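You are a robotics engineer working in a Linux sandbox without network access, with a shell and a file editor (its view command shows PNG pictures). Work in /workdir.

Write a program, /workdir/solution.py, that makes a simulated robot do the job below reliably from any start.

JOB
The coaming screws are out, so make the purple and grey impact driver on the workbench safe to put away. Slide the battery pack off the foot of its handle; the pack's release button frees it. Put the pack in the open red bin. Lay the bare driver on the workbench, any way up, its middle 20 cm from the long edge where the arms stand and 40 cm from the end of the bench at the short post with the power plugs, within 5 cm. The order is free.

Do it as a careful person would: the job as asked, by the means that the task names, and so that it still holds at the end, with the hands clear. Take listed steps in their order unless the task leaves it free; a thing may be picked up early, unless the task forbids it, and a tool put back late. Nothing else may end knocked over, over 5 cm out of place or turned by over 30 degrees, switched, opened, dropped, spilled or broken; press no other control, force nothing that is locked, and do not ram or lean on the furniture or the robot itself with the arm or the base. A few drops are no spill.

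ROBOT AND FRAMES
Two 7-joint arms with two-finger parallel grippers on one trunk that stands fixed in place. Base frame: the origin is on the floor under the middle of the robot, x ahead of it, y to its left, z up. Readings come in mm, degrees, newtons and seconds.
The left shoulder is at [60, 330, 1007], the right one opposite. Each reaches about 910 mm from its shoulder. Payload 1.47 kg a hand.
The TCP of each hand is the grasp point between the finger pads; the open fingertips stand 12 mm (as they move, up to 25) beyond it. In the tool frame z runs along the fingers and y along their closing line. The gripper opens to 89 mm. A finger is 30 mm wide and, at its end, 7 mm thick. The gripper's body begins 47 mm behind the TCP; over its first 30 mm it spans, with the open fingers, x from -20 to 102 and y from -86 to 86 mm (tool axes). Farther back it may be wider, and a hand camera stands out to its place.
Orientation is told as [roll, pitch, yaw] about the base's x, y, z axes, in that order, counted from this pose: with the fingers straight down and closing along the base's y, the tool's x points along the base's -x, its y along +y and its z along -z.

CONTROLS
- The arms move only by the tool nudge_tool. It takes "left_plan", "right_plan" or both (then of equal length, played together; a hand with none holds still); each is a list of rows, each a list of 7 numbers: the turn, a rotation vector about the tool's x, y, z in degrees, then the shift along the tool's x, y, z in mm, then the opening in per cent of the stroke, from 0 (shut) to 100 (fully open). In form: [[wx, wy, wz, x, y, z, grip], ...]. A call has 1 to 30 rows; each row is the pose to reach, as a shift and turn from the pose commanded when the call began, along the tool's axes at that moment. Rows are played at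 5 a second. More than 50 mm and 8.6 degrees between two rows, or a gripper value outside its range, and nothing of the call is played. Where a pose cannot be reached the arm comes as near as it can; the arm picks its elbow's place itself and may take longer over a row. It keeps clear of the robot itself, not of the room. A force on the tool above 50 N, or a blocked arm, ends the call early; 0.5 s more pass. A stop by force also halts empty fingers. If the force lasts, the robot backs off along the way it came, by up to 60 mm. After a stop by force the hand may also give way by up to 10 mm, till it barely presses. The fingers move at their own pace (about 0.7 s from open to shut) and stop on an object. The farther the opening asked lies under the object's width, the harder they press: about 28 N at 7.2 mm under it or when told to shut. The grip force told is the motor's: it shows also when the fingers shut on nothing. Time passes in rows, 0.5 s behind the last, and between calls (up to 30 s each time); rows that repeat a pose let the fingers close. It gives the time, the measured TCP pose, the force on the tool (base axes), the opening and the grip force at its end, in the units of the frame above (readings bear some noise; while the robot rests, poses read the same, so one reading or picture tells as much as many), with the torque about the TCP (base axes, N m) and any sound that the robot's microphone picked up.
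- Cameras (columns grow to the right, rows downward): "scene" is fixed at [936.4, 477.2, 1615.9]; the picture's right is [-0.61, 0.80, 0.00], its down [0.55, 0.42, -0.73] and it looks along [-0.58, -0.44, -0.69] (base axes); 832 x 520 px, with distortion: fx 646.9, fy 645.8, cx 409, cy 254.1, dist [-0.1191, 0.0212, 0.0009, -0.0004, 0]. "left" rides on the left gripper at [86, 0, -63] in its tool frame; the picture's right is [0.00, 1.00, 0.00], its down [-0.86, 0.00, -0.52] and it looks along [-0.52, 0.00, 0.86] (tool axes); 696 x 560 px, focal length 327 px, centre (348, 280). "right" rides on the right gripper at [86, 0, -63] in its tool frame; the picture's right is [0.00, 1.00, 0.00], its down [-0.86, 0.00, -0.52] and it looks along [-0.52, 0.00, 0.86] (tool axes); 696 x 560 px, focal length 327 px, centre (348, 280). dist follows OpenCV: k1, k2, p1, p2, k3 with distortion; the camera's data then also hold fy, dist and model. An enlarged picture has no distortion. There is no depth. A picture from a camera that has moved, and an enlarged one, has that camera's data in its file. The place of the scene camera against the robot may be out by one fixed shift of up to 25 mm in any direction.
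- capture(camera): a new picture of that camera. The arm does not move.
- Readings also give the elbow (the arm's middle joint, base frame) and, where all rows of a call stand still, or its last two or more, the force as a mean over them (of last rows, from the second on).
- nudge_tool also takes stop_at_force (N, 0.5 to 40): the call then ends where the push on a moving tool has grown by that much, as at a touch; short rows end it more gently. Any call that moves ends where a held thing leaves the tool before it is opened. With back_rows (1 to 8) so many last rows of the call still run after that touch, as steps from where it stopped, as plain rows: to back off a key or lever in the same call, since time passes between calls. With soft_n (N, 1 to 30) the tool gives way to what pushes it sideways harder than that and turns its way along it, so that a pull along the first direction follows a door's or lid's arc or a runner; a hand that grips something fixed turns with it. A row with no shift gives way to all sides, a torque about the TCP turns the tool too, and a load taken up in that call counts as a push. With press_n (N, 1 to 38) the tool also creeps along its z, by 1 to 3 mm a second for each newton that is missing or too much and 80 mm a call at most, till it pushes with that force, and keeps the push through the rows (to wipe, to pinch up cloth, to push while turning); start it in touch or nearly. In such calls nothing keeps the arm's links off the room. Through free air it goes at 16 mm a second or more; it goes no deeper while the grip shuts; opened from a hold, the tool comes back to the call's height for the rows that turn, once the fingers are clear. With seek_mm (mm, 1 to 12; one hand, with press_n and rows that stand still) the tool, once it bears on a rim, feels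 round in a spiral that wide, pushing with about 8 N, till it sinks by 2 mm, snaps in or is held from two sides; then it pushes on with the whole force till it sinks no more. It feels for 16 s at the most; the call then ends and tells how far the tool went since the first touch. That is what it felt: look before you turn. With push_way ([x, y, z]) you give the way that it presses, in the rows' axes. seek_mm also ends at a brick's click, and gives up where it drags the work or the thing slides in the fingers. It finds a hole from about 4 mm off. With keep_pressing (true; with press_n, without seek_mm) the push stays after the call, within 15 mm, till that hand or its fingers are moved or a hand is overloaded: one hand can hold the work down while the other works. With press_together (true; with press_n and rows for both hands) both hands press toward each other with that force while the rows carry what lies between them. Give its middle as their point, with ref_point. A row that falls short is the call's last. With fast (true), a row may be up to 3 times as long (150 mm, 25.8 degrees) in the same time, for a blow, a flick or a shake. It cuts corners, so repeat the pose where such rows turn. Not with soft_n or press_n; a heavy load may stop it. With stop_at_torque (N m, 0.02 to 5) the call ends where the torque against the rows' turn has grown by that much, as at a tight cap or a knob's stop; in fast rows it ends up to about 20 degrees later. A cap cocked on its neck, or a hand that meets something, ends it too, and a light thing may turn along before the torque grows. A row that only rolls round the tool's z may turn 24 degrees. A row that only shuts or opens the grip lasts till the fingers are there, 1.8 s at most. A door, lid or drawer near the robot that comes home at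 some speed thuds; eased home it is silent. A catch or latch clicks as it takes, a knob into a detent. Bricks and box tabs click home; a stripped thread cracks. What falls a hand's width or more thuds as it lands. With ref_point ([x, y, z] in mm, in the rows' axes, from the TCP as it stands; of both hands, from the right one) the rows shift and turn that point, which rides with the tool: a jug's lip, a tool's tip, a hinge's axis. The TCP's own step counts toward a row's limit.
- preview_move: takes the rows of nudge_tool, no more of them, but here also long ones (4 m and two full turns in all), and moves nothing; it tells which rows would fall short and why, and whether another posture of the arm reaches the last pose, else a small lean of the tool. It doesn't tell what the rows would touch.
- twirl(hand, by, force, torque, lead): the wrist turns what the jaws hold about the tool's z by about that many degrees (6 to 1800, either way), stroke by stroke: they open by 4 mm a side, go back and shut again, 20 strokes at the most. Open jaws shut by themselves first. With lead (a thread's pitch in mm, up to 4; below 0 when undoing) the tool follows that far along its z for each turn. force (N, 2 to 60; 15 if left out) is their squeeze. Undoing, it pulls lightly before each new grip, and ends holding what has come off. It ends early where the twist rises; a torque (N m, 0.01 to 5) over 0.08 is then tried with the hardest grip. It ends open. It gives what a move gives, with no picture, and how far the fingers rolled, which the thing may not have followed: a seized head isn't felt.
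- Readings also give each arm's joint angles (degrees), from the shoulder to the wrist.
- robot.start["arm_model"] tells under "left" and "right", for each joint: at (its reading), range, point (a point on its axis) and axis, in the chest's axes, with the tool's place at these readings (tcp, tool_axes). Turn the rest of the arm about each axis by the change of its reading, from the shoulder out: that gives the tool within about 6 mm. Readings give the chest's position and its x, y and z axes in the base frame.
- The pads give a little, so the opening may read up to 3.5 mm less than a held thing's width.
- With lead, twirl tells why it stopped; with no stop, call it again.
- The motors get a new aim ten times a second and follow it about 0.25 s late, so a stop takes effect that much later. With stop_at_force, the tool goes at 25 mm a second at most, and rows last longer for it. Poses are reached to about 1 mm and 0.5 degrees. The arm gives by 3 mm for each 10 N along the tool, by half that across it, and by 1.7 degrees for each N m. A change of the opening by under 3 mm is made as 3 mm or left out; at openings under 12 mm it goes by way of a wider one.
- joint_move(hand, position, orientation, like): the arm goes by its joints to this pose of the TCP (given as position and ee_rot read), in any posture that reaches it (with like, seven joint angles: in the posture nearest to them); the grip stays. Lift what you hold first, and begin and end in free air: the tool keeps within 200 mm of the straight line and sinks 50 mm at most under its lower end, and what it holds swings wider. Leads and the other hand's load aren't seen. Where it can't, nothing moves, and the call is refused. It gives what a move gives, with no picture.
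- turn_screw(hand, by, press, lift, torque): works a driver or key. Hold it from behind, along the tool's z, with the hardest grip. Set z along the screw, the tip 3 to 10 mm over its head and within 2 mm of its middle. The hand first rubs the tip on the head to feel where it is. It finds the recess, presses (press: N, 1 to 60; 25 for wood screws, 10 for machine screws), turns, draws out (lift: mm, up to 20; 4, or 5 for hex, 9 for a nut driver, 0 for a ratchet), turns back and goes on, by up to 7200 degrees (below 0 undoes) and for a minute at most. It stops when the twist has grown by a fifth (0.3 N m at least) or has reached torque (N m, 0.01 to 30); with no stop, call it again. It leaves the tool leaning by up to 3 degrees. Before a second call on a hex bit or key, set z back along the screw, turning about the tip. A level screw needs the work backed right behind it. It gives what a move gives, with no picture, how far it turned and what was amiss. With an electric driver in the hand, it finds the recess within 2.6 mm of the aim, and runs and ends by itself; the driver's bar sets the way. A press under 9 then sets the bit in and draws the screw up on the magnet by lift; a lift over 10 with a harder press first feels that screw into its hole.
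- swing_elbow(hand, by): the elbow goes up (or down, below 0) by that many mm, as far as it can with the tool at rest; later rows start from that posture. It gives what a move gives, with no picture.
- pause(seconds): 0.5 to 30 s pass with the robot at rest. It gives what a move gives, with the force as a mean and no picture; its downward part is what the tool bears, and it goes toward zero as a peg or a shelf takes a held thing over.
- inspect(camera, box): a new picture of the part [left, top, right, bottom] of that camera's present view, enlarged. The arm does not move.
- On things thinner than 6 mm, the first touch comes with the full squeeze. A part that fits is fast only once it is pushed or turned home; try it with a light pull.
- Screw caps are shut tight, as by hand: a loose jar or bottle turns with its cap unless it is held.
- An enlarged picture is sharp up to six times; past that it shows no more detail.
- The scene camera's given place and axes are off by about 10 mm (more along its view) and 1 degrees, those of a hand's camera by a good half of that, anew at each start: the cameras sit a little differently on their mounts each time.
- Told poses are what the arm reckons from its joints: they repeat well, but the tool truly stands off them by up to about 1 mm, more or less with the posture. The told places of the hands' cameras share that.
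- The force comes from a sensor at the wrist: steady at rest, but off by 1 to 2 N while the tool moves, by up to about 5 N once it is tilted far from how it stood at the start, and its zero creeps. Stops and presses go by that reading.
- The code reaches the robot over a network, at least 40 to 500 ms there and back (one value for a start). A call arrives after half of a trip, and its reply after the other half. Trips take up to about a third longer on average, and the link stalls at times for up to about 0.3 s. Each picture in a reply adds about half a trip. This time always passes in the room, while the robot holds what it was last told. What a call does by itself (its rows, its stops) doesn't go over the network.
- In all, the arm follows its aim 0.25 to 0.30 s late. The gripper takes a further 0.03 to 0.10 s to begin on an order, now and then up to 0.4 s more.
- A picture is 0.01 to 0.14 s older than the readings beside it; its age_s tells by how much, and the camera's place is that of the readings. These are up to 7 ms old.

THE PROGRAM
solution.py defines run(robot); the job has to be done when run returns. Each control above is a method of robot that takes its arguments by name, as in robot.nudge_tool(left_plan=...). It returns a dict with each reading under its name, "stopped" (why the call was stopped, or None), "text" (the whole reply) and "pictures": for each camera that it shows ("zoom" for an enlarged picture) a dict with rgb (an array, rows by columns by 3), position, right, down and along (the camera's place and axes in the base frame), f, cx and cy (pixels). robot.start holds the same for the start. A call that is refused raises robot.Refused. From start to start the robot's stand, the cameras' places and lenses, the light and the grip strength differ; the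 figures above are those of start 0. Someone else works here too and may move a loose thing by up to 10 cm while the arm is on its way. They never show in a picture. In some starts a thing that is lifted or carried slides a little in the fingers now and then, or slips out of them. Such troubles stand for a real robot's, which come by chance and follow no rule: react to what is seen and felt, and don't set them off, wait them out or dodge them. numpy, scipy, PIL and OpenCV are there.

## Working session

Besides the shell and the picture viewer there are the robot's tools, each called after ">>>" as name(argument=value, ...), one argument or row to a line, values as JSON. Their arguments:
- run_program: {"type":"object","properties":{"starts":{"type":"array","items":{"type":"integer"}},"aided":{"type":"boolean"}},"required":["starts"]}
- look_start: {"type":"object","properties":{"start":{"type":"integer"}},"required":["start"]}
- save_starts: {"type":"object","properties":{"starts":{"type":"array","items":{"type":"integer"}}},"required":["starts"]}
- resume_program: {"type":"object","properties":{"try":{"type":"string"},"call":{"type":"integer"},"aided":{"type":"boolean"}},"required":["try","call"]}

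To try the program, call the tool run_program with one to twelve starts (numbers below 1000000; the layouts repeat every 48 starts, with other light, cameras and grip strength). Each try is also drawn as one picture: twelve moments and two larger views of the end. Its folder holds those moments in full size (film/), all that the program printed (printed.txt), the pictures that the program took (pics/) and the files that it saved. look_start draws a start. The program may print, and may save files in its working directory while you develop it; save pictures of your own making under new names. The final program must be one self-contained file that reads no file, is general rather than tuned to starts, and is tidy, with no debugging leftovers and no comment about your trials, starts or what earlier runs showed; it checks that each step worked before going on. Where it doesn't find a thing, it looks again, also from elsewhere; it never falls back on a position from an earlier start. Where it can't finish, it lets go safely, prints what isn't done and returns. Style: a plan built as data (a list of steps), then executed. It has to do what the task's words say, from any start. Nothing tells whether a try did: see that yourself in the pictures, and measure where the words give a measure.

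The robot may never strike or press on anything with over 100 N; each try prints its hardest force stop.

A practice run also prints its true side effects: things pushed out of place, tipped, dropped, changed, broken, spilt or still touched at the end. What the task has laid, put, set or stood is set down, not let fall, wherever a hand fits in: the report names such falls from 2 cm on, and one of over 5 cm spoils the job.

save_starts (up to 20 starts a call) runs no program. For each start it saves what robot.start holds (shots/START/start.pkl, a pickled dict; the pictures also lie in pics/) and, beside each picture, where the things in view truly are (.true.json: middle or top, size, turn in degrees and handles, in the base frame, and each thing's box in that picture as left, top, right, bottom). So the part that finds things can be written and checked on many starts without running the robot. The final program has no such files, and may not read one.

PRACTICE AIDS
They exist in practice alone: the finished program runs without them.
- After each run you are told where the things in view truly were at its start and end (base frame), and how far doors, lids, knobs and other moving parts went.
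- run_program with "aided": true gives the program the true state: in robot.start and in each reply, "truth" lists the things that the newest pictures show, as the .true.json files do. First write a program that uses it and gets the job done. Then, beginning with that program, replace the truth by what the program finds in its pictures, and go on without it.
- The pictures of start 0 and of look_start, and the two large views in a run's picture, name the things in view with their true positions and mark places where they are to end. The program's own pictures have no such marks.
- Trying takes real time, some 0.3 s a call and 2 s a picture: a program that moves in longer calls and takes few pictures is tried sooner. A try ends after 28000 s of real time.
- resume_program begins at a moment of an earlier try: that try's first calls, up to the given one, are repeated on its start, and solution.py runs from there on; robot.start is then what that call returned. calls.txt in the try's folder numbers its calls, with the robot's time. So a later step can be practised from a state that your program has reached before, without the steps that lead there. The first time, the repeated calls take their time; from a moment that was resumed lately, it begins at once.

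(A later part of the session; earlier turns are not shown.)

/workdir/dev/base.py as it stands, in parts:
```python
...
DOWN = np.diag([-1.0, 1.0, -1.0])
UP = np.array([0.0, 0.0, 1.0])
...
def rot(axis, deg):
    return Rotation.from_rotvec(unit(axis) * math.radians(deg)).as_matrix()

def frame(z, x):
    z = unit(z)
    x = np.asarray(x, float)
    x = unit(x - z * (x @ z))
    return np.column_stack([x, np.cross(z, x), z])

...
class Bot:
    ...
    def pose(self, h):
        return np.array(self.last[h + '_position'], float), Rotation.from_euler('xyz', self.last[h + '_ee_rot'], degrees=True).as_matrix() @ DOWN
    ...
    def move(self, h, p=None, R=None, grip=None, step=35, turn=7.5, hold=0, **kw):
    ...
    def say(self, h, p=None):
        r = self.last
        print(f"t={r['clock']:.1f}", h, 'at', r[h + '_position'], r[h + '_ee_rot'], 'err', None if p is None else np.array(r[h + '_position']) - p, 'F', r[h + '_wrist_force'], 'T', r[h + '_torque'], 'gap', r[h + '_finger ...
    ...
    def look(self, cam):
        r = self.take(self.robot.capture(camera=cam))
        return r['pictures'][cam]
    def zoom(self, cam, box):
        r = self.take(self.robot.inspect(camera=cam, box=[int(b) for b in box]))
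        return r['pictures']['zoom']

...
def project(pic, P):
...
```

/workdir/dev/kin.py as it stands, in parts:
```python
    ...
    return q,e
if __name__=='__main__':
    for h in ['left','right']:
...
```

View /workdir/dev/m.png

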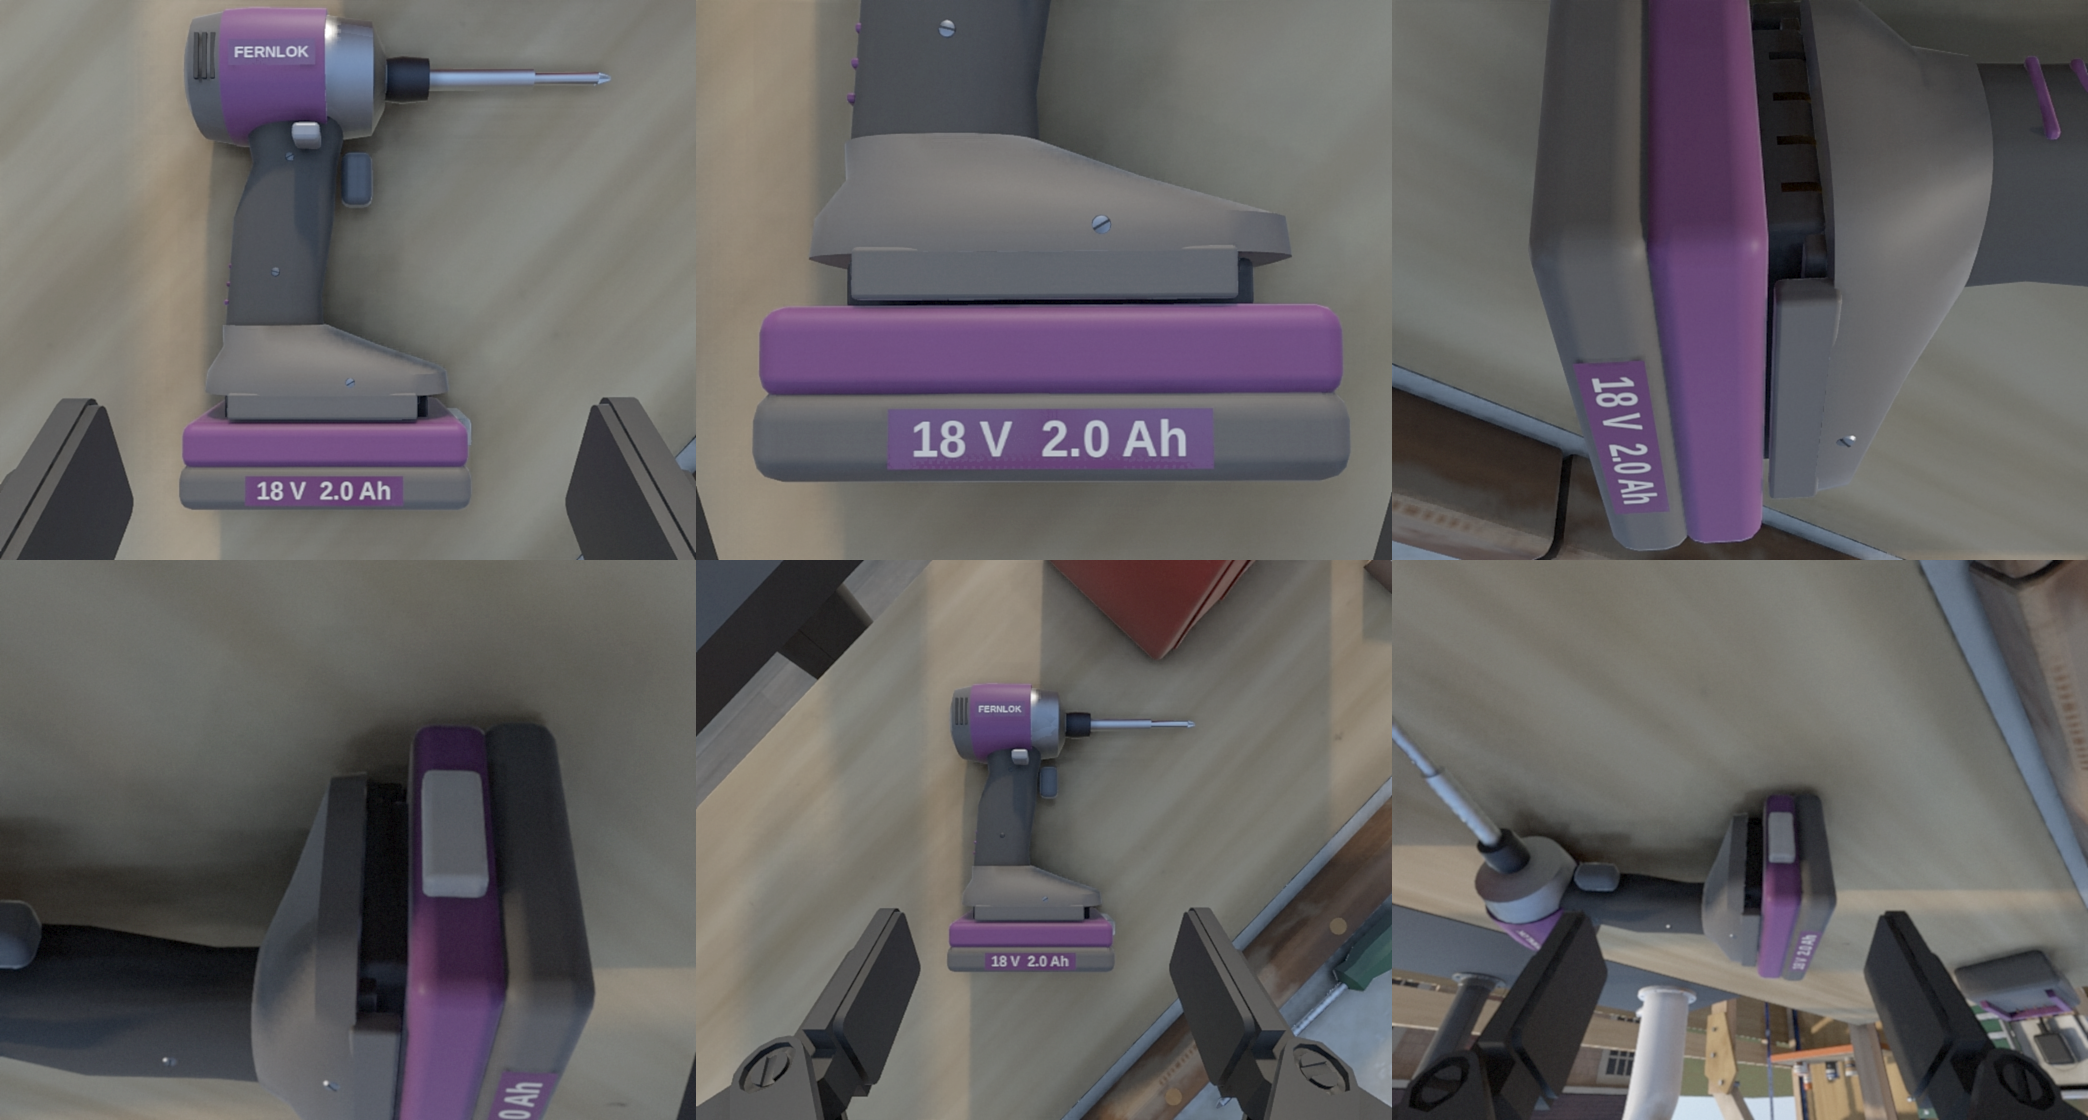

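```bash
cd /workdir; cat > dev/meas.py <<'E'
import sys,json; sys.path.insert(0,'dev')
from base import *
def load(p):
    d=json.load(open(p+'.json')); d={k:(np.array(v) if isinstance(v,list) else v) for k,v in d.items()}; d['rgb']=cv2.imread(p+'.png')[:,:,::-1].copy(); return d
def ortho(pic,O,a,b,ra,rb,s=4):
    A,B=np.meshgrid(np.arange(ra[0],ra[1],1/s),np.arange(rb[1],rb[0],-1/s))
    uv=project(pic,O+A[...,None]*a+B[...,None]*b).astype(np.float32)
    im=cv2.remap(pic['rgb'][:,:,::-1],uv[...,0]-.5,uv[...,1]-.5,cv2.INTER_CUBIC)
    im=np.uint8(255*(im/255.)**0.7)
    for x in range(ra[0],ra[1],10):
        X=int((x-ra[0])*s);cv2.line(im,(X,0),(X,im.shape[0] if x%50==0 else 8),(0,255,255),1)
        if x%20==0: cv2.putText(im,str(x),(X-10,20),0,.4,(0,255,255))
    for y in range(rb[0],rb[1],10):
        Y=int((rb[1]-y)*s);cv2.line(im,(0,Y),(im.shape[1] if y%50==0 else 8,Y),(0,255,255),1)
        if y%20==0: cv2.putText(im,str(y),(10,Y+4),0,.4,(0,255,255))
    return im
if __name__=='__main__':
    P=np.array([620,-53,838.]);u = np.array([math.cos(math.radians(44)), math.sin(math.radians(44)), 0]); v = np.cross(UP, u)
    pic=load('runs/006_start11/pics/004_zoom')
    a=ortho(pic,P-UP*4,u,v,(-80,150),(-50,210));b=ortho(pic,P+UP*35,u,v,(-80,150),(-50,210))
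    cv2.imwrite('dev/m.png',np.hstack([a,b]))
E
python3 dev/meas.py
```

```text
(no output)
```

View /workdir/dev/m.png

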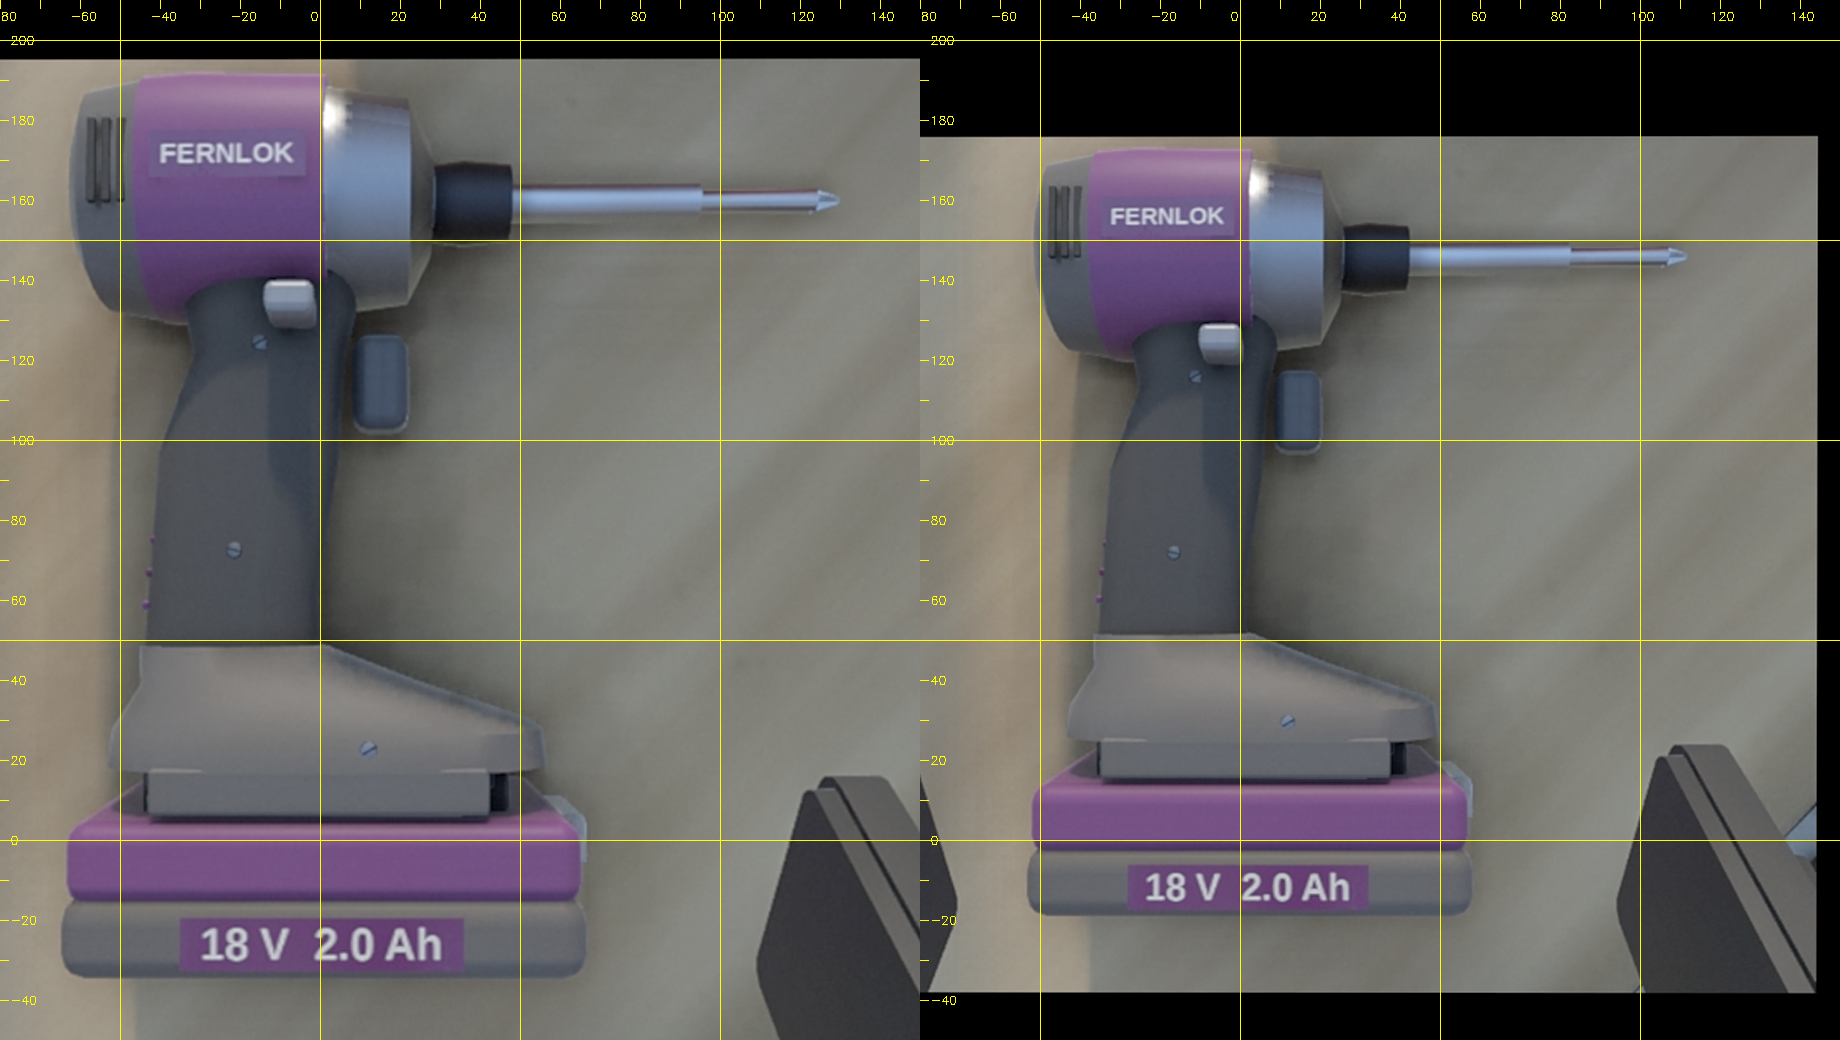

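```bash
cd /workdir; cat > dev/e2.py <<'E'
def tr(b, cam='right'):
    b.look(cam)
    for n in ('impact driver', 'battery pack', 'impact driver pack release button'):
        t = b.truth.get(n)
        if t: print('    ', n, t['centre'], t.get('yaw'), t.get('tilt'), t.get('now'))
def run(robot):
    b = Bot(robot)
    P = np.array(b.truth['battery pack']['centre'])
    u = np.array([math.cos(math.radians(44)), math.sin(math.radians(44)), 0]); v = np.cross(UP, u)
    G = P - 22 * u + 74 * v; G[2] = 834
    R = frame(-UP - 0.27 * v, v)
    b.move('right', G - 120 * R[:, 2], R, grip=80)
    b.move('right', G, R, step=20)
    b.move('right', grip=0, hold=4); tr(b)
    b.move('right', G + 60 * UP, R, step=10, hold=4); tr(b)
    R2 = rot(UP, 46) @ R; G2 = np.array([470, -80, 834.])
    b.move('right', G2 + 60 * UP, R2, step=20, turn=5, hold=4); tr(b)
    b.move('right', G2, R2, step=10, hold=3); tr(b)
    u = np.array([0, 1., 0]); v = np.cross(UP, u)
    P = np.array(b.truth['battery pack']['centre'])
    B = P + 61 * u + 3 * v
    RL = frame(-UP * math.cos(math.radians(35)) - u * math.sin(math.radians(35)), -v)
    b.move('left', [500, 100, 1100], rot(UP, 120) @ DOWN, grip=0)
    tip = 25 * RL[:, 2] 
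    b.move('left', B + 25 * u - tip + 150 * UP, RL)
    b.move('left', B + 25 * u - tip, RL, step=15, hold=2); tr(b, 'left')
    b.move('left', B - 5 * u - tip, RL, step=2, stop_at_force=3); print(b.last['text'])
    for k in range(9):
        b.move('left', b.pose('left')[0] - 1.5 * u, RL, hold=3); b.say('right'); tr(b, 'left')
        if b.last['left_wrist_force'][1] > 20: break
    b.zoom('left', [248, 220, 448, 400])
    b.move('left', b.pose('left')[0] + 25 * u, RL, hold=3, step=5); b.say('right'); tr(b, 'left')
    b.zoom('left', [248, 220, 448, 400])
E
cat dev/base.py dev/e2.py > solution.py
```

```text
(no output)
```

>>> run_program(
  starts=[11],
  aided=true,
)

```text
start 11: the program ran to its end; ended at 46 s after 37 calls; force stops 0; side effects: driver is still touched; picture: runs/007_start11/film.png
truly, at the start (base frame, mm): impact driver middle [546.0, 17.0, 832.0], turned 44.0 degrees; battery pack middle [620.0, -53.0, 838.0], turned 44.0 degrees; parts bin middle [470.0, 300.0, 862.0], turned 180.0 degrees; staging bench top top [546.0, 30.0, 800.0], turned 90.0 degrees; impact driver direction switch middle [525.0, 34.0, 835.0], slid to -4.0 (shut -4.0, open 4.0); impact driver trigger middle [550.0, 39.0, 832.0], slid to -0.0 (shut 0.0, open 8.0); impact driver chuck middle [546.0, 100.0, 829.0], turned to -0.0 degrees (shut 0.0, open 360.0); impact driver pack release button middle [659.0, -11.0, 838.0], slid to -0.0 (shut 0.0, open 4.0)
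truly, at the end (base frame, mm): impact driver middle [440.0, -67.0, 833.0], turned 95.0 degrees; battery pack middle [541.0, -54.0, 838.0], turned 94.0 degrees; parts bin middle [470.0, 300.0, 862.0], turned 180.0 degrees; staging bench top top [546.0, 30.0, 800.0], turned 90.0 degrees; impact driver pack release button middle [533.0, 3.0, 838.0], slid to -0.0 (shut 0.0, open 4.0); impact driver trigger middle [426.0, -50.0, 832.0], slid to -0.0 (shut 0.0, open 8.0); impact driver direction switch middle [413.0, -73.0, 835.0], slid to -3.9 (shut -4.0, open 4.0); impact driver chuck middle [376.0, -15.0, 829.0], turned to 0.0 degrees (shut 0.0, open 360.0); long screwdriver middle [845.0, 69.0, 813.0], turned -92.0 degrees; forward toe rail middle [788.0, -302.0, 819.0], turned 90.0 degrees; aft toe rail middle [788.0, 343.0, 819.0], turned 90.0 degrees; battery charger middle [660.0, -485.0, 824.0], turned 90.0 degrees
truly, parts that move: impact driver direction switch slides from -4 (shut) to 4 (open) mm: -4 at the start, -4 to -3.9 on the way, -3.9 at the end; impact driver trigger slides from 0 (shut) to 8 (open) mm: -0 at the start, -0 to -0 on the way, -0 at the end; impact driver chuck turns from 0 (shut) to 360 (open) degrees: -0 at the start, -0 to -0 on the way, 0 at the end; impact driver pack release button slides from 0 (shut) to 4 (open) mm: -0 at the start, -0 to 3.9 on the way, -0 at the end
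3] T [-0.08, -0.07, -0.3] gap 44.8 27.6 q [43.8, 7.0, -11.4, 137.2, -15.6, 23.6, -133.2] stop: None 
     impact driver [440.0, -69.0, 832.0] 94.0 87 None
     battery pack [542.0, -57.0, 838.0] 94.0 87 None
     impact driver pack release button [534.0, -3.0, 838.0] None None 2.6
t=40.1 left at [538.4, 20.4, 858.7] [34.8, -0.2, -179.7] err [-0.2  0.5  0.1] F [0.0, 6.2, 0.6] T [0.0, -0.03, 0.02] gap 0.0 23.1 q [46.5, 22.2, -24.5, 114.5, 61.1, 47.4, -19.3] stop: None 
t=40.1 right at [470.2, -83.7, 835.4] [0.7, -15.0, -0.7] err None F [0.0, -4.2, -10.1] T [-0.09, -0.06, -0.32] gap 44.8 27.4 q [43.8, 7.0, -11.4, 137.2, -15.5, 23.7, -133.2] stop: None 
     impact driver [440.0, -69.0, 833.0] 94.0 87 None
     battery pack [542.0, -57.0, 838.0] 94.0 87 None
     impact driver pack release button [534.0, -4.0, 838.0] None None 3.3
t=41.6 left at [539.1, 19.3, 858.5] [35.1, 0.0, 179.9] err [ 0.7  0.4 -0.2] F [0.1, 7.0, 0.8] T [0.01, -0.09, 0.07] gap 0.0 22.2 q [46.2, 22.4, -24.3, 114.3, 61.5, 47.6, -19.9] stop: None 
t=41.6 right at [470.5, -84.2, 835.4] [0.7, -15.0, -0.9] err None F [-0.1, -4.9, -9.9] T [-0.09, -0.09, -0.36] gap 44.8 26.8 q [43.8, 7.0, -11.5, 137.3, -15.6, 23.6, -133.0] stop: None 
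     impact driver [440.0, -70.0, 832.0] 94.0 87 None
     battery pack [542.0, -58.0, 838.0] 94.0 87 None
     impact driver pack release button [535.0, -5.0, 838.0] None None 3.9
t=43.2 left at [539.7, 18.1, 858.6] [35.1, 0.0, -180.0] err [0.6 0.3 0.1] F [0.3, 7.9, 0.4] T [0.02, -0.07, 0.06] gap 0.0 22.1 q [46.3, 22.5, -24.2, 114.1, 61.5, 47.6, -19.7] stop: None 
t=43.2 right at [470.6, -85.0, 835.6] [0.7, -15.1, -1.0] err None F [-0.2, -5.8, -9.7] T [-0.1, -0.11, -0.4] gap 44.8 26.7 q [43.8, 6.9, -11.6, 137.3, -15.8, 23.6, -132.9] stop: None 
     impact driver [441.0, -70.0, 832.0] 94.0 87 None
     battery pack [542.0, -59.0, 838.0] 93.0 87 None
     impact driver pack release button [535.0, -6.0, 838.0] None None 3.9
t=45.6 left at [538.2, 38.8, 857.8] [35.3, -0.1, 179.6] err [-1.5 -4.3 -0.8] F [-0.2, 0.3, 0.2] T [-0.02, -0.03, 0.01] gap 0.0 23.2 q [44.6, 21.2, -24.7, 115.9, 61.1, 48.6, -22.1] stop: None 
t=45.6 right at [470.2, -81.3, 835.8] [0.5, -15.0, 0.1] err None F [0.6, 1.2, -11.1] T [-0.26, 0.0, 0.0] gap 44.8 27.5 q [43.8, 7.2, -11.2, 136.9, -15.5, 23.9, -133.8] stop: None 
     impact driver [440.0, -67.0, 833.0] 95.0 87 None
     battery pack [541.0, -54.0, 838.0] 94.0 87 None
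     impact driver pack release button [533.0, 3.0, 838.0] None None -0.0
```

```bash
cd /workdir; cut -c1-230 runs/007_start11/printed.txt; cat runs/007_start11/calls.txt | tr '\n' ';'; ls runs/007_start11/pics | grep png
```

```text
t=2.8 right at [531.3, 8.1, 949.9] [0.0, -15.0, -46.0] err [0.26 0.65 0.05] F [0.8, 2.3, 0.0] T [-0.31, 0.13, -0.09] gap 70.7 0.1 q [52.6, 21.6, -13.8, 93.6, -11.0, 64.6, -89.5] stop: None 
t=4.8 right at [553.2, -15.1, 834.1] [0.1, -15.0, -46.0] err [ 0.43 -0.05  0.1 ] F [0.8, 2.1, 0.2] T [-0.28, 0.13, -0.07] gap 70.7 0.0 q [50.5, 30.3, -15.5, 101.2, -9.6, 48.0, -90.5] stop: None 
t=7.1 right at [552.7, -16.1, 834.6] [0.1, -15.0, -46.4] err [-0.5 -1.   0.5] F [2.5, 0.6, 0.2] T [-0.09, 0.07, -0.34] gap 46.4 25.8 q [50.6, 30.1, -15.6, 101.4, -9.6, 48.1, -90.1] stop: None 
     impact driver [544.0, 16.0, 832.0] 45.0 87 None
     battery pack [620.0, -53.0, 838.0] 45.0 87 None
     impact driver pack release button [658.0, -10.0, 838.0] None None -0.0
t=10.6 right at [553.0, -14.3, 893.9] [-0.3, -15.3, -45.6] err [ 0.23  0.75 -0.1 ] F [1.0, 2.6, -12.0] T [-0.52, 0.12, -0.08] gap 44.8 27.1 q [50.5, 25.6, -15.0, 97.7, -10.6, 56.3, -91.7] stop: None 
     impact driver [542.0, 17.0, 890.0] 49.0 86 None
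     battery pack [622.0, -47.0, 897.0] 49.0 86 None
     impact driver pack release button [657.0, -1.0, 896.0] None None -0.0
t=14.1 right at [469.8, -79.7, 893.5] [0.3, -15.2, -0.2] err [-0.2  0.3 -0.5] F [0.7, 0.9, -11.8] T [-0.29, 0.04, -0.02] gap 44.8 27.7 q [45.1, 0.0, -11.4, 134.1, -14.8, 33.9, -134.7] stop: None 
     impact driver [440.0, -66.0, 890.0] 94.0 86 None
     battery pack [541.0, -53.0, 897.0] 94.0 86 None
     impact driver pack release button [533.0, 4.0, 896.0] None None -0.0
t=16.6 right at [470.3, -80.4, 835.7] [0.3, -15.2, 0.3] err [ 0.3 -0.4  1.7] F [0.6, 1.3, -8.5] T [-0.01, -0.15, 0.02] gap 44.8 27.4 q [44.1, 7.3, -11.4, 136.9, -16.3, 23.8, -133.2] stop: None 
     impact driver [440.0, -66.0, 832.0] 95.0 87 None
     battery pack [541.0, -53.0, 838.0] 95.0 87 None
     impact driver pack release button [533.0, 4.0, 838.0] None None -0.0
t=20.5 left at [500.9, 100.2, 1099.6] [0.2, 0.0, 120.0] err [ 0.9  0.2 -0.4] F [0.2, -0.1, -0.3] T [0.01, 0.03, 0.01] gap 0.0 22.6 q [51.8, 4.7, -25.8, 90.1, 2.2, 85.8, -34.1] stop: None 
t=23.1 left at [538.1, 48.4, 1008.4] [35.0, 0.1, 179.8] err [ 0.1   1.06 -0.08] F [-0.7, 0.8, 0.2] T [-0.06, -0.08, 0.05] gap 0.0 22.7 q [45.1, 7.1, -27.2, 109.5, 43.2, 59.8, -2.9] stop: None 
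t=26.1 left at [537.6, 46.9, 858.8] [35.0, 0.1, -179.8] err [-0.4  -0.44  0.32] F [-0.5, 0.7, 0.0] T [-0.08, -0.07, 0.04] gap 0.0 22.8 q [45.3, 20.5, -26.1, 116.9, 61.0, 48.5, -22.3] stop: None 
     impact driver [440.0, -67.0, 832.0] 95.0 87 None
     battery pack [541.0, -53.0, 838.0] 95.0 87 None
     impact driver pack release button [533.0, 4.0, 837.0] None None -0.0
t=29.5 left at [537.5, 26.6, 858.8] [35.0, 0.1, -179.9] err [-0.5   9.26  0.32] F [-0.5, 0.6, 0.5] T [0.03, -0.07, 0.03] gap 0.0 23.2 q [46.2, 21.6, -24.8, 115.4, 61.5, 47.4, -20.6] stop: stopped in row 13 (left hand): the force o
clock: 29.5
left_position: [537.5, 26.6, 858.8]
left_ee_rot: [35.0, 0.1, -179.9]
left_wrist_force: [-0.5, 0.6, 0.5]
left_torque: [0.03, -0.07, 0.03]
left_finger_gap: 0.0
left_grip_force: 23.2
left_joint angles: [46.2, 21.6, -24.8, 115.4, 61.5, 47.4, -20.6]
left_elbow: [181.0, 235.0, 1262.0]
right_position: [470.2, -81.7, 835.6]
right_ee_rot: [0.3, -15.2, -0.1]
right_wrist_force: [0.1, 0.1, -9.3]
right_torque: [-0.27, 0.13, -0.05]
right_finger_gap: 44.8
right_grip_force: 27.5
right_joint angles: [44.1, 7.2, -11.4, 136.9, -16.4, 24.0, -132.8]
right_elbow: [129.9, -277.0, 1291.0]
left joints allow a turn about the tool's z of: [160.0, -200.0]
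chest position: [0.1, -0.0, 1006.9]
chest axes: [[1.0, 0.0, -0.0001], [0.0, 1.0, 0.0], [0.0001, 0.0, 1.0]]
stopped in row 13 (left hand): the force on the tool changed by as much as was asked; the commanded pose now lies on the row's line, as far along as the tool got
t=30.9 left at [537.3, 26.5, 858.8] [35.0, 0.1, -179.8] err [-0.2  1.4  0. ] F [-0.3, 2.3, 0.9] T [0.03, -0.06, 0.03] gap 0.0 23.0 q [46.3, 21.5, -24.8, 115.5, 61.5, 47.3, -20.5] stop: None 
t=30.9 right at [469.9, -81.6, 835.6] [0.4, -15.3, -0.2] err None F [0.1, -1.2, -9.9] T [-0.16, -0.05, -0.12] gap 44.8 27.0 q [44.1, 7.1, -11.4, 137.1, -16.4, 23.8, -132.6] stop: None 
     impact driver [440.0, -67.0, 832.0] 94.0 87 None
     battery pack [541.0, -55.0, 838.0] 94.0 87 None
     impact driver pack release button [533.0, 2.0, 838.0] None None -0.0
t=32.4 left at [537.6, 25.6, 858.6] [34.7, -0.3, 179.8] err [ 0.3  0.6 -0.2] F [0.1, 3.6, 0.8] T [-0.03, -0.02, 0.02] gap 0.0 23.1 q [46.3, 21.9, -24.9, 114.8, 60.7, 48.1, -19.8] stop: None 
t=32.4 right at [469.9, -82.0, 835.5] [0.5, -15.3, -0.4] err None F [0.6, -1.5, -10.1] T [-0.1, -0.12, -0.19] gap 44.8 27.0 q [44.1, 7.0, -11.5, 137.2, -16.4, 23.7, -132.5] stop: None 
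     impact driver [440.0, -68.0, 832.0] 94.0 87 None
     battery pack [541.0, -55.0, 838.0] 94.0 87 None
     impact driver pack release button [533.0, 1.0, 838.0] None None 0.2
t=34.0 left at [538.0, 24.6, 858.7] [34.9, 0.1, 179.9] err [0.4 0.5 0.1] F [-0.4, 4.3, 1.0] T [-0.02, -0.07, 0.03] gap 0.0 22.4 q [46.3, 21.9, -24.7, 115.0, 61.2, 47.6, -20.3] stop: None 
t=34.0 right at [470.2, -82.2, 835.3] [0.8, -15.1, -0.5] err None F [0.4, -2.6, -9.5] T [-0.1, -0.04, -0.21] gap 44.8 26.8 q [43.8, 7.1, -11.4, 137.2, -15.7, 23.5, -133.2] stop: None 
     impact driver [440.0, -68.0, 832.0] 94.0 87 None
     battery pack [541.0, -56.0, 838.0] 94.0 87 None
     impact driver pack release button [534.0, 0.0, 838.0] None None 1.0
t=35.5 left at [538.1, 23.7, 858.4] [35.2, -0.2, -179.9] err [ 0.1  0.6 -0.3] F [-0.4, 4.8, 0.8] T [-0.01, -0.03, 0.04] gap 0.0 22.7 q [46.1, 22.0, -24.6, 114.8, 61.6, 47.8, -20.3] stop: None 
t=35.5 right at [470.2, -82.5, 835.3] [0.8, -15.1, -0.5] err None F [0.4, -2.8, -9.6] T [-0.1, -0.13, -0.22] gap 44.8 27.2 q [43.8, 7.1, -11.4, 137.2, -15.7, 23.5, -133.1] stop: None 
     impact driver [440.0, -68.0, 832.0] 94.0 87 None
     battery pack [541.0, -56.0, 838.0] 94.0 87 None
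     impact driver pack release button [534.0, -1.0, 838.0] None None 1.8
t=37.0 left at [538.5, 22.1, 858.3] [35.2, -0.2, -179.9] err [ 0.4 -0.1 -0.1] F [-0.5, 5.7, 0.8] T [-0.06, -0.05, 0.04] gap 0.0 22.8 q [46.2, 22.2, -24.5, 114.6, 61.6, 47.8, -20.1] stop: None ['heard: click']
t=37.0 right at [470.3, -83.2, 835.4] [0.7, -15.0, -0.6] err None F [0.4, -3.4, -10.4] T [-0.07, -0.06, -0.29] gap 44.8 27.2 q [43.8, 7.0, -11.4, 137.2, -15.5, 23.7, -133.3] stop: None ['heard: click']
     impact driver [440.0, -69.0, 833.0] 94.0 87 None
     battery pack [542.0, -57.0, 838.0] 94.0 87 None
     impact driver pack release button [534.0, -2.0, 838.0] None None 2.3
t=38.5 left at [538.6, 21.4, 858.6] [34.8, 0.5, -180.0] err [0.1 0.8 0.3] F [0.0, 5.9, 0.9] T [-0.04, -0.05, 0.04] gap 0.0 22.2 q [46.5, 21.9, -24.5, 114.9, 61.4, 46.9, -20.2] stop: None 
t=38.5 right at [470.3, -83.4, 835.4] [0.7, -15.0, -0.7] err None F [0.3, -3.8, -10.3] T [-0.08, -0.07, -0.3] gap 44.8 27.6 q [43.8, 7.0, -11.4, 137.2, -15.6, 23.6, -133.2] stop: None 
     impact driver [440.0, -69.0, 832.0] 94.0 87 None
     battery pack [542.0, -57.0, 838.0] 94.0 87 None
     impact driver pack release button [534.0, -3.0, 838.0] None None 2.6
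t=40.1 left at [538.4, 20.4, 858.7] [34.8, -0.2, -179.7] err [-0.2  0.5  0.1] F [0.0, 6.2, 0.6] T [0.0, -0.03, 0.02] gap 0.0 23.1 q [46.5, 22.2, -24.5, 114.5, 61.1, 47.4, -19.3] stop: None 
t=40.1 right at [470.2, -83.7, 835.4] [0.7, -15.0, -0.7] err None F [0.0, -4.2, -10.1] T [-0.09, -0.06, -0.32] gap 44.8 27.4 q [43.8, 7.0, -11.4, 137.2, -15.5, 23.7, -133.2] stop: None 
     impact driver [440.0, -69.0, 833.0] 94.0 87 None
     battery pack [542.0, -57.0, 838.0] 94.0 87 None
     impact driver pack release button [534.0, -4.0, 838.0] None None 3.3
t=41.6 left at [539.1, 19.3, 858.5] [35.1, 0.0, 179.9] err [ 0.7  0.4 -0.2] F [0.1, 7.0, 0.8] T [0.01, -0.09, 0.07] gap 0.0 22.2 q [46.2, 22.4, -24.3, 114.3, 61.5, 47.6, -19.9] stop: None 
t=41.6 right at [470.5, -84.2, 835.4] [0.7, -15.0, -0.9] err None F [-0.1, -4.9, -9.9] T [-0.09, -0.09, -0.36] gap 44.8 26.8 q [43.8, 7.0, -11.5, 137.3, -15.6, 23.6, -133.0] stop: None 
     impact driver [440.0, -70.0, 832.0] 94.0 87 None
     battery pack [542.0, -58.0, 838.0] 94.0 87 None
     impact driver pack release button [535.0, -5.0, 838.0] None None 3.9
t=43.2 left at [539.7, 18.1, 858.6] [35.1, 0.0, -180.0] err [0.6 0.3 0.1] F [0.3, 7.9, 0.4] T [0.02, -0.07, 0.06] gap 0.0 22.1 q [46.3, 22.5, -24.2, 114.1, 61.5, 47.6, -19.7] stop: None 
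t=43.2 right at [470.6, -85.0, 835.6] [0.7, -15.1, -1.0] err None F [-0.2, -5.8, -9.7] T [-0.1, -0.11, -0.4] gap 44.8 26.7 q [43.8, 6.9, -11.6, 137.3, -15.8, 23.6, -132.9] stop: None 
     impact driver [441.0, -70.0, 832.0] 94.0 87 None
     battery pack [542.0, -59.0, 838.0] 93.0 87 None
     impact driver pack release button [535.0, -6.0, 838.0] None None 3.9
t=45.6 left at [538.2, 38.8, 857.8] [35.3, -0.1, 179.6] err [-1.5 -4.3 -0.8] F [-0.2, 0.3, 0.2] T [-0.02, -0.03, 0.01] gap 0.0 23.2 q [44.6, 21.2, -24.7, 115.9, 61.1, 48.6, -22.1] stop: None 
t=45.6 right at [470.2, -81.3, 835.8] [0.5, -15.0, 0.1] err None F [0.6, 1.2, -11.1] T [-0.26, 0.0, 0.0] gap 44.8 27.5 q [43.8, 7.2, -11.2, 136.9, -15.5, 23.9, -133.8] stop: None 
     impact driver [440.0, -67.0, 833.0] 95.0 87 None
     battery pack [541.0, -54.0, 838.0] 94.0 87 None
     impact driver pack release button [533.0, 3.0, 838.0] None None -0.0
1 2.8 s nudge_tool;2 4.8 s nudge_tool;3 7.1 s nudge_tool;4 7.1 s capture;5 10.6 s nudge_tool;6 10.6 s capture;7 14.1 s nudge_tool;8 14.2 s capture;9 16.6 s nudge_tool;10 16.7 s capture;11 20.5 s nudge_tool;12 23.1 s nudge_tool;13 26.1 s nudge_tool;14 26.2 s capture;15 29.5 s nudge_tool;16 30.9 s nudge_tool;17 31.0 s capture;18 32.4 s nudge_tool;19 32.5 s capture;20 34.0 s nudge_tool;21 34.0 s capture;22 35.5 s nudge_tool;23 35.5 s capture;24 37.0 s nudge_tool;25 37.1 s capture;26 38.5 s nudge_tool;27 38.6 s capture;28 40.1 s nudge_tool;29 40.2 s capture;30 41.6 s nudge_tool;31 41.7 s capture;32 43.2 s nudge_tool;33 43.2 s capture;34 43.4 s inspect;35 45.6 s nudge_tool;36 45.7 s capture;37 45.8 s inspect;000_left.png
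000_right.png
000_scene.png
005_right.png
007_right.png
010_right.png
012_right.png
018_left.png
021_left.png
024_left.png
026_left.png
028_left.png
030_left.png
033_left.png
035_left.png
037_left.png
039_left.png
040_zoom.png
043_left.png
044_zoom.png
```

View /workdir/runs/007_start11/film.png

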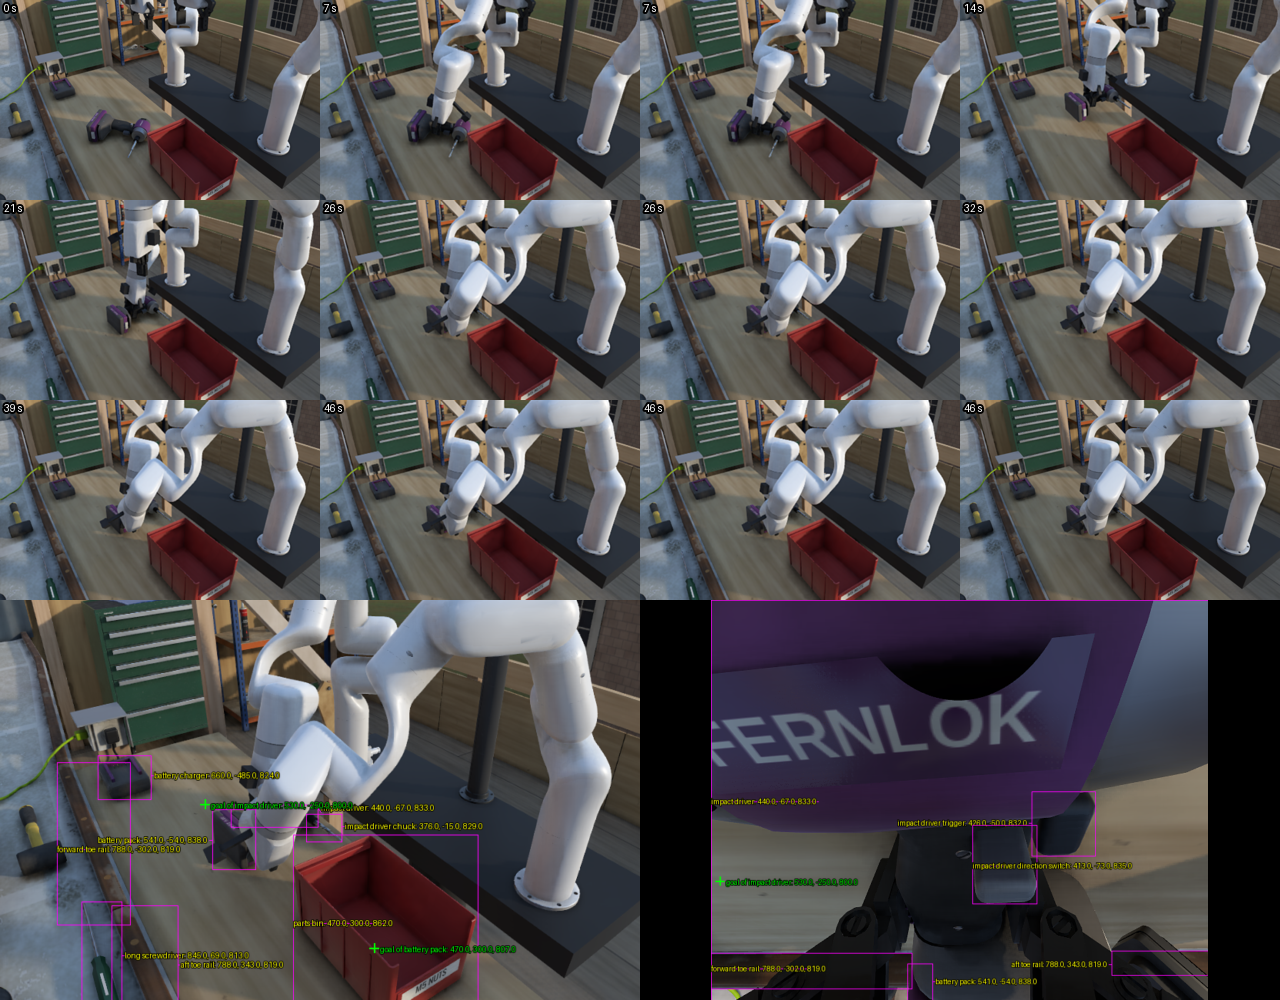

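```bash
cd /workdir; cat > dev/e3.py <<'E'
def tr(b, cam='right'):
    b.look(cam)
    for n in ('impact driver', 'battery pack', 'impact driver pack release button'):
        t = b.truth.get(n)
        if t: print('    ', n, t['centre'], t.get('yaw'), t.get('tilt'), t.get('now'))
def run(robot):
    b = Bot(robot); b.grip = dict(left=0, right=0)
    P = np.array([541, -54, 838.]); u = np.array([math.cos(math.radians(94)), math.sin(math.radians(94)), 0]); v = np.cross(UP, u)
    b.move('left', b.pose('left')[0] + 100 * UP)
    RL = frame(-UP + 0.35 * u + 0.25 * v, -v)
    tip = 25 * RL[:, 2]
    B = P - 57 * u - 10 * v
    b.move('left', B - 25 * u - tip + 100 * UP, RL)
    b.move('left', B - 25 * u - tip, RL, step=15, hold=2, stop_at_force=5); tr(b, 'left')
    b.move('left', B + 5 * u - tip, RL, step=2, stop_at_force=3); tr(b, 'left')
    for k in range(3):
        r = b.move('left', b.pose('left')[0] + 15 * u, RL, step=1.5, stop_at_force=10); b.say('right'); tr(b, 'left')
        if r['stopped']: break
E
cat dev/base.py dev/e3.py > solution.py
```

```text
(no output)
```

>>> resume_program(
  try="runs/007_start11",
  call=35,
  aided=true,
)

```text
start 11: the program ran to its end; ended at 68 s after 20 calls; force stops 0; side effects: driver is still touched; picture: runs/008_start11/film.png
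truly, at the start (base frame, mm): impact driver middle [546.0, 17.0, 832.0], turned 44.0 degrees; battery pack middle [620.0, -53.0, 838.0], turned 44.0 degrees; parts bin middle [470.0, 300.0, 862.0], turned 180.0 degrees; staging bench top top [546.0, 30.0, 800.0], turned 90.0 degrees; impact driver direction switch middle [525.0, 34.0, 835.0], slid to -4.0 (shut -4.0, open 4.0); impact driver trigger middle [550.0, 39.0, 832.0], slid to -0.0 (shut 0.0, open 8.0); impact driver chuck middle [546.0, 100.0, 829.0], turned to -0.0 degrees (shut 0.0, open 360.0); impact driver pack release button middle [659.0, -11.0, 838.0], slid to -0.0 (shut 0.0, open 4.0)
truly, at the end (base frame, mm): impact driver middle [440.0, -67.0, 833.0], turned 95.0 degrees; battery pack middle [541.0, -54.0, 838.0], turned 95.0 degrees; parts bin middle [470.0, 300.0, 862.0], turned 180.0 degrees; staging bench top top [546.0, 30.0, 800.0], turned 90.0 degrees; impact driver trigger middle [426.0, -50.0, 832.0], slid to -0.0 (shut 0.0, open 8.0); impact driver direction switch middle [413.0, -73.0, 835.0], slid to -3.9 (shut -4.0, open 4.0); impact driver pack release button middle [533.0, 3.0, 838.0], slid to -0.0 (shut 0.0, open 4.0); impact driver chuck middle [376.0, -15.0, 829.0], turned to -0.0 degrees (shut 0.0, open 360.0); forward toe rail middle [788.0, -302.0, 819.0], turned 90.0 degrees; long screwdriver middle [845.0, 69.0, 813.0], turned -92.0 degrees; rubber mallet middle [895.0, -340.0, 825.0], turned 93.0 degrees; battery charger middle [660.0, -485.0, 824.0], turned 90.0 degrees
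truly, parts that move: impact driver direction switch slides from -4 (shut) to 4 (open) mm: -4 at the start, -4 to -3.9 on the way, -3.9 at the end; impact driver trigger slides from 0 (shut) to 8 (open) mm: -0 at the start, -0 to -0 on the way, -0 at the end; impact driver chuck turns from 0 (shut) to 360 (open) degrees: -0 at the start, -0 to -0 on the way, -0 at the end; impact driver pack release button slides from 0 (shut) to 4 (open) mm: -0 at the start, -0 to 3.9 on the way, -0 at the end
.0 22.5 q [45.5, 58.4, -25.3, 29.8, 24.8, 103.6, 38.0] stop: None 
t=49.5 left at [555.1, -89.6, 958.0] [-3.3, -10.0, -175.4] err [-7.88 53.12 97.03] F [-0.4, 0.0, 0.0] T [0.0, -0.06, 0.0] gap 0.0 22.6 q [44.3, 60.4, -24.6, 26.2, 25.0, 105.2, 38.7] stop: None 
     impact driver [440.0, -67.0, 833.0] 95.0 87 None
     battery pack [541.0, -54.0, 838.0] 95.0 87 None
     impact driver pack release button [533.0, 3.0, 838.0] None None -0.0
t=62.5 left at [545.4, -89.1, 909.3] [-9.9, -10.4, -174.0] err [-15.49  23.69  48.33] F [0.0, -0.2, -0.1] T [0.04, 0.01, -0.01] gap 0.0 22.3 q [40.9, 66.9, -2.1, 20.4, 2.5, 107.0, 45.4] stop: None 
     impact driver [440.0, -67.0, 833.0] 95.0 87 None
     battery pack [541.0, -54.0, 838.0] 95.0 87 None
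     impact driver pack release button [533.0, 3.0, 838.0] None None -0.0
t=64.2 left at [542.6, -85.3, 908.8] [-11.3, -10.5, -173.7] err [ -1.75 -11.16  -0.5 ] F [0.1, 0.0, -0.2] T [0.0, 0.02, 0.0] gap 0.0 22.8 q [41.1, 64.7, -1.4, 24.4, 1.0, 106.2, 45.7] stop: None 
t=64.2 right at [470.5, -81.5, 835.7] [0.5, -15.0, 0.1] err None F [0.8, 0.9, -11.0] T [-0.23, 0.02, 0.0] gap 44.8 27.3 q [43.8, 7.1, -11.2, 136.9, -15.6, 23.8, -133.7] stop: None 
     impact driver [440.0, -67.0, 833.0] 95.0 87 None
     battery pack [541.0, -54.0, 838.0] 95.0 87 None
     impact driver pack release button [533.0, 3.0, 838.0] None None -0.0
t=66.1 left at [539.4, -79.3, 907.4] [-12.9, -11.0, -173.4] err [-2.15 -8.96 -1.4 ] F [0.0, -0.4, -0.3] T [0.06, -0.01, -0.01] gap 0.0 23.0 q [41.2, 66.7, -1.6, 21.0, 0.5, 109.1, 45.8] stop: None 
t=66.1 right at [470.5, -81.6, 835.7] [0.5, -15.0, 0.1] err None F [1.0, 1.1, -11.3] T [-0.23, -0.01, -0.02] gap 44.8 27.8 q [43.8, 7.1, -11.2, 136.9, -15.6, 23.8, -133.7] stop: None 
     impact driver [440.0, -67.0, 833.0] 95.0 87 None
     battery pack [541.0, -54.0, 838.0] 95.0 87 None
     impact driver pack release button [533.0, 3.0, 838.0] None None -0.0
t=68.2 left at [535.8, -72.7, 907.2] [-14.8, -11.3, -172.8] err [-2.55 -8.36 -0.2 ] F [0.0, -0.5, -0.1] T [0.07, 0.01, -0.01] gap 0.0 22.5 q [41.4, 67.0, -2.1, 20.5, 0.0, 110.9, 46.0] stop: None 
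t=68.2 right at [470.4, -81.5, 835.7] [0.5, -15.0, 0.0] err None F [0.6, 0.9, -10.8] T [-0.23, 0.01, -0.01] gap 44.8 27.3 q [43.8, 7.1, -11.2, 136.9, -15.6, 23.8, -133.7] stop: None 
     impact driver [440.0, -67.0, 833.0] 95.0 87 None
     battery pack [541.0, -54.0, 838.0] 95.0 87 None
     impact driver pack release button [533.0, 3.0, 838.0] None None -0.0
```

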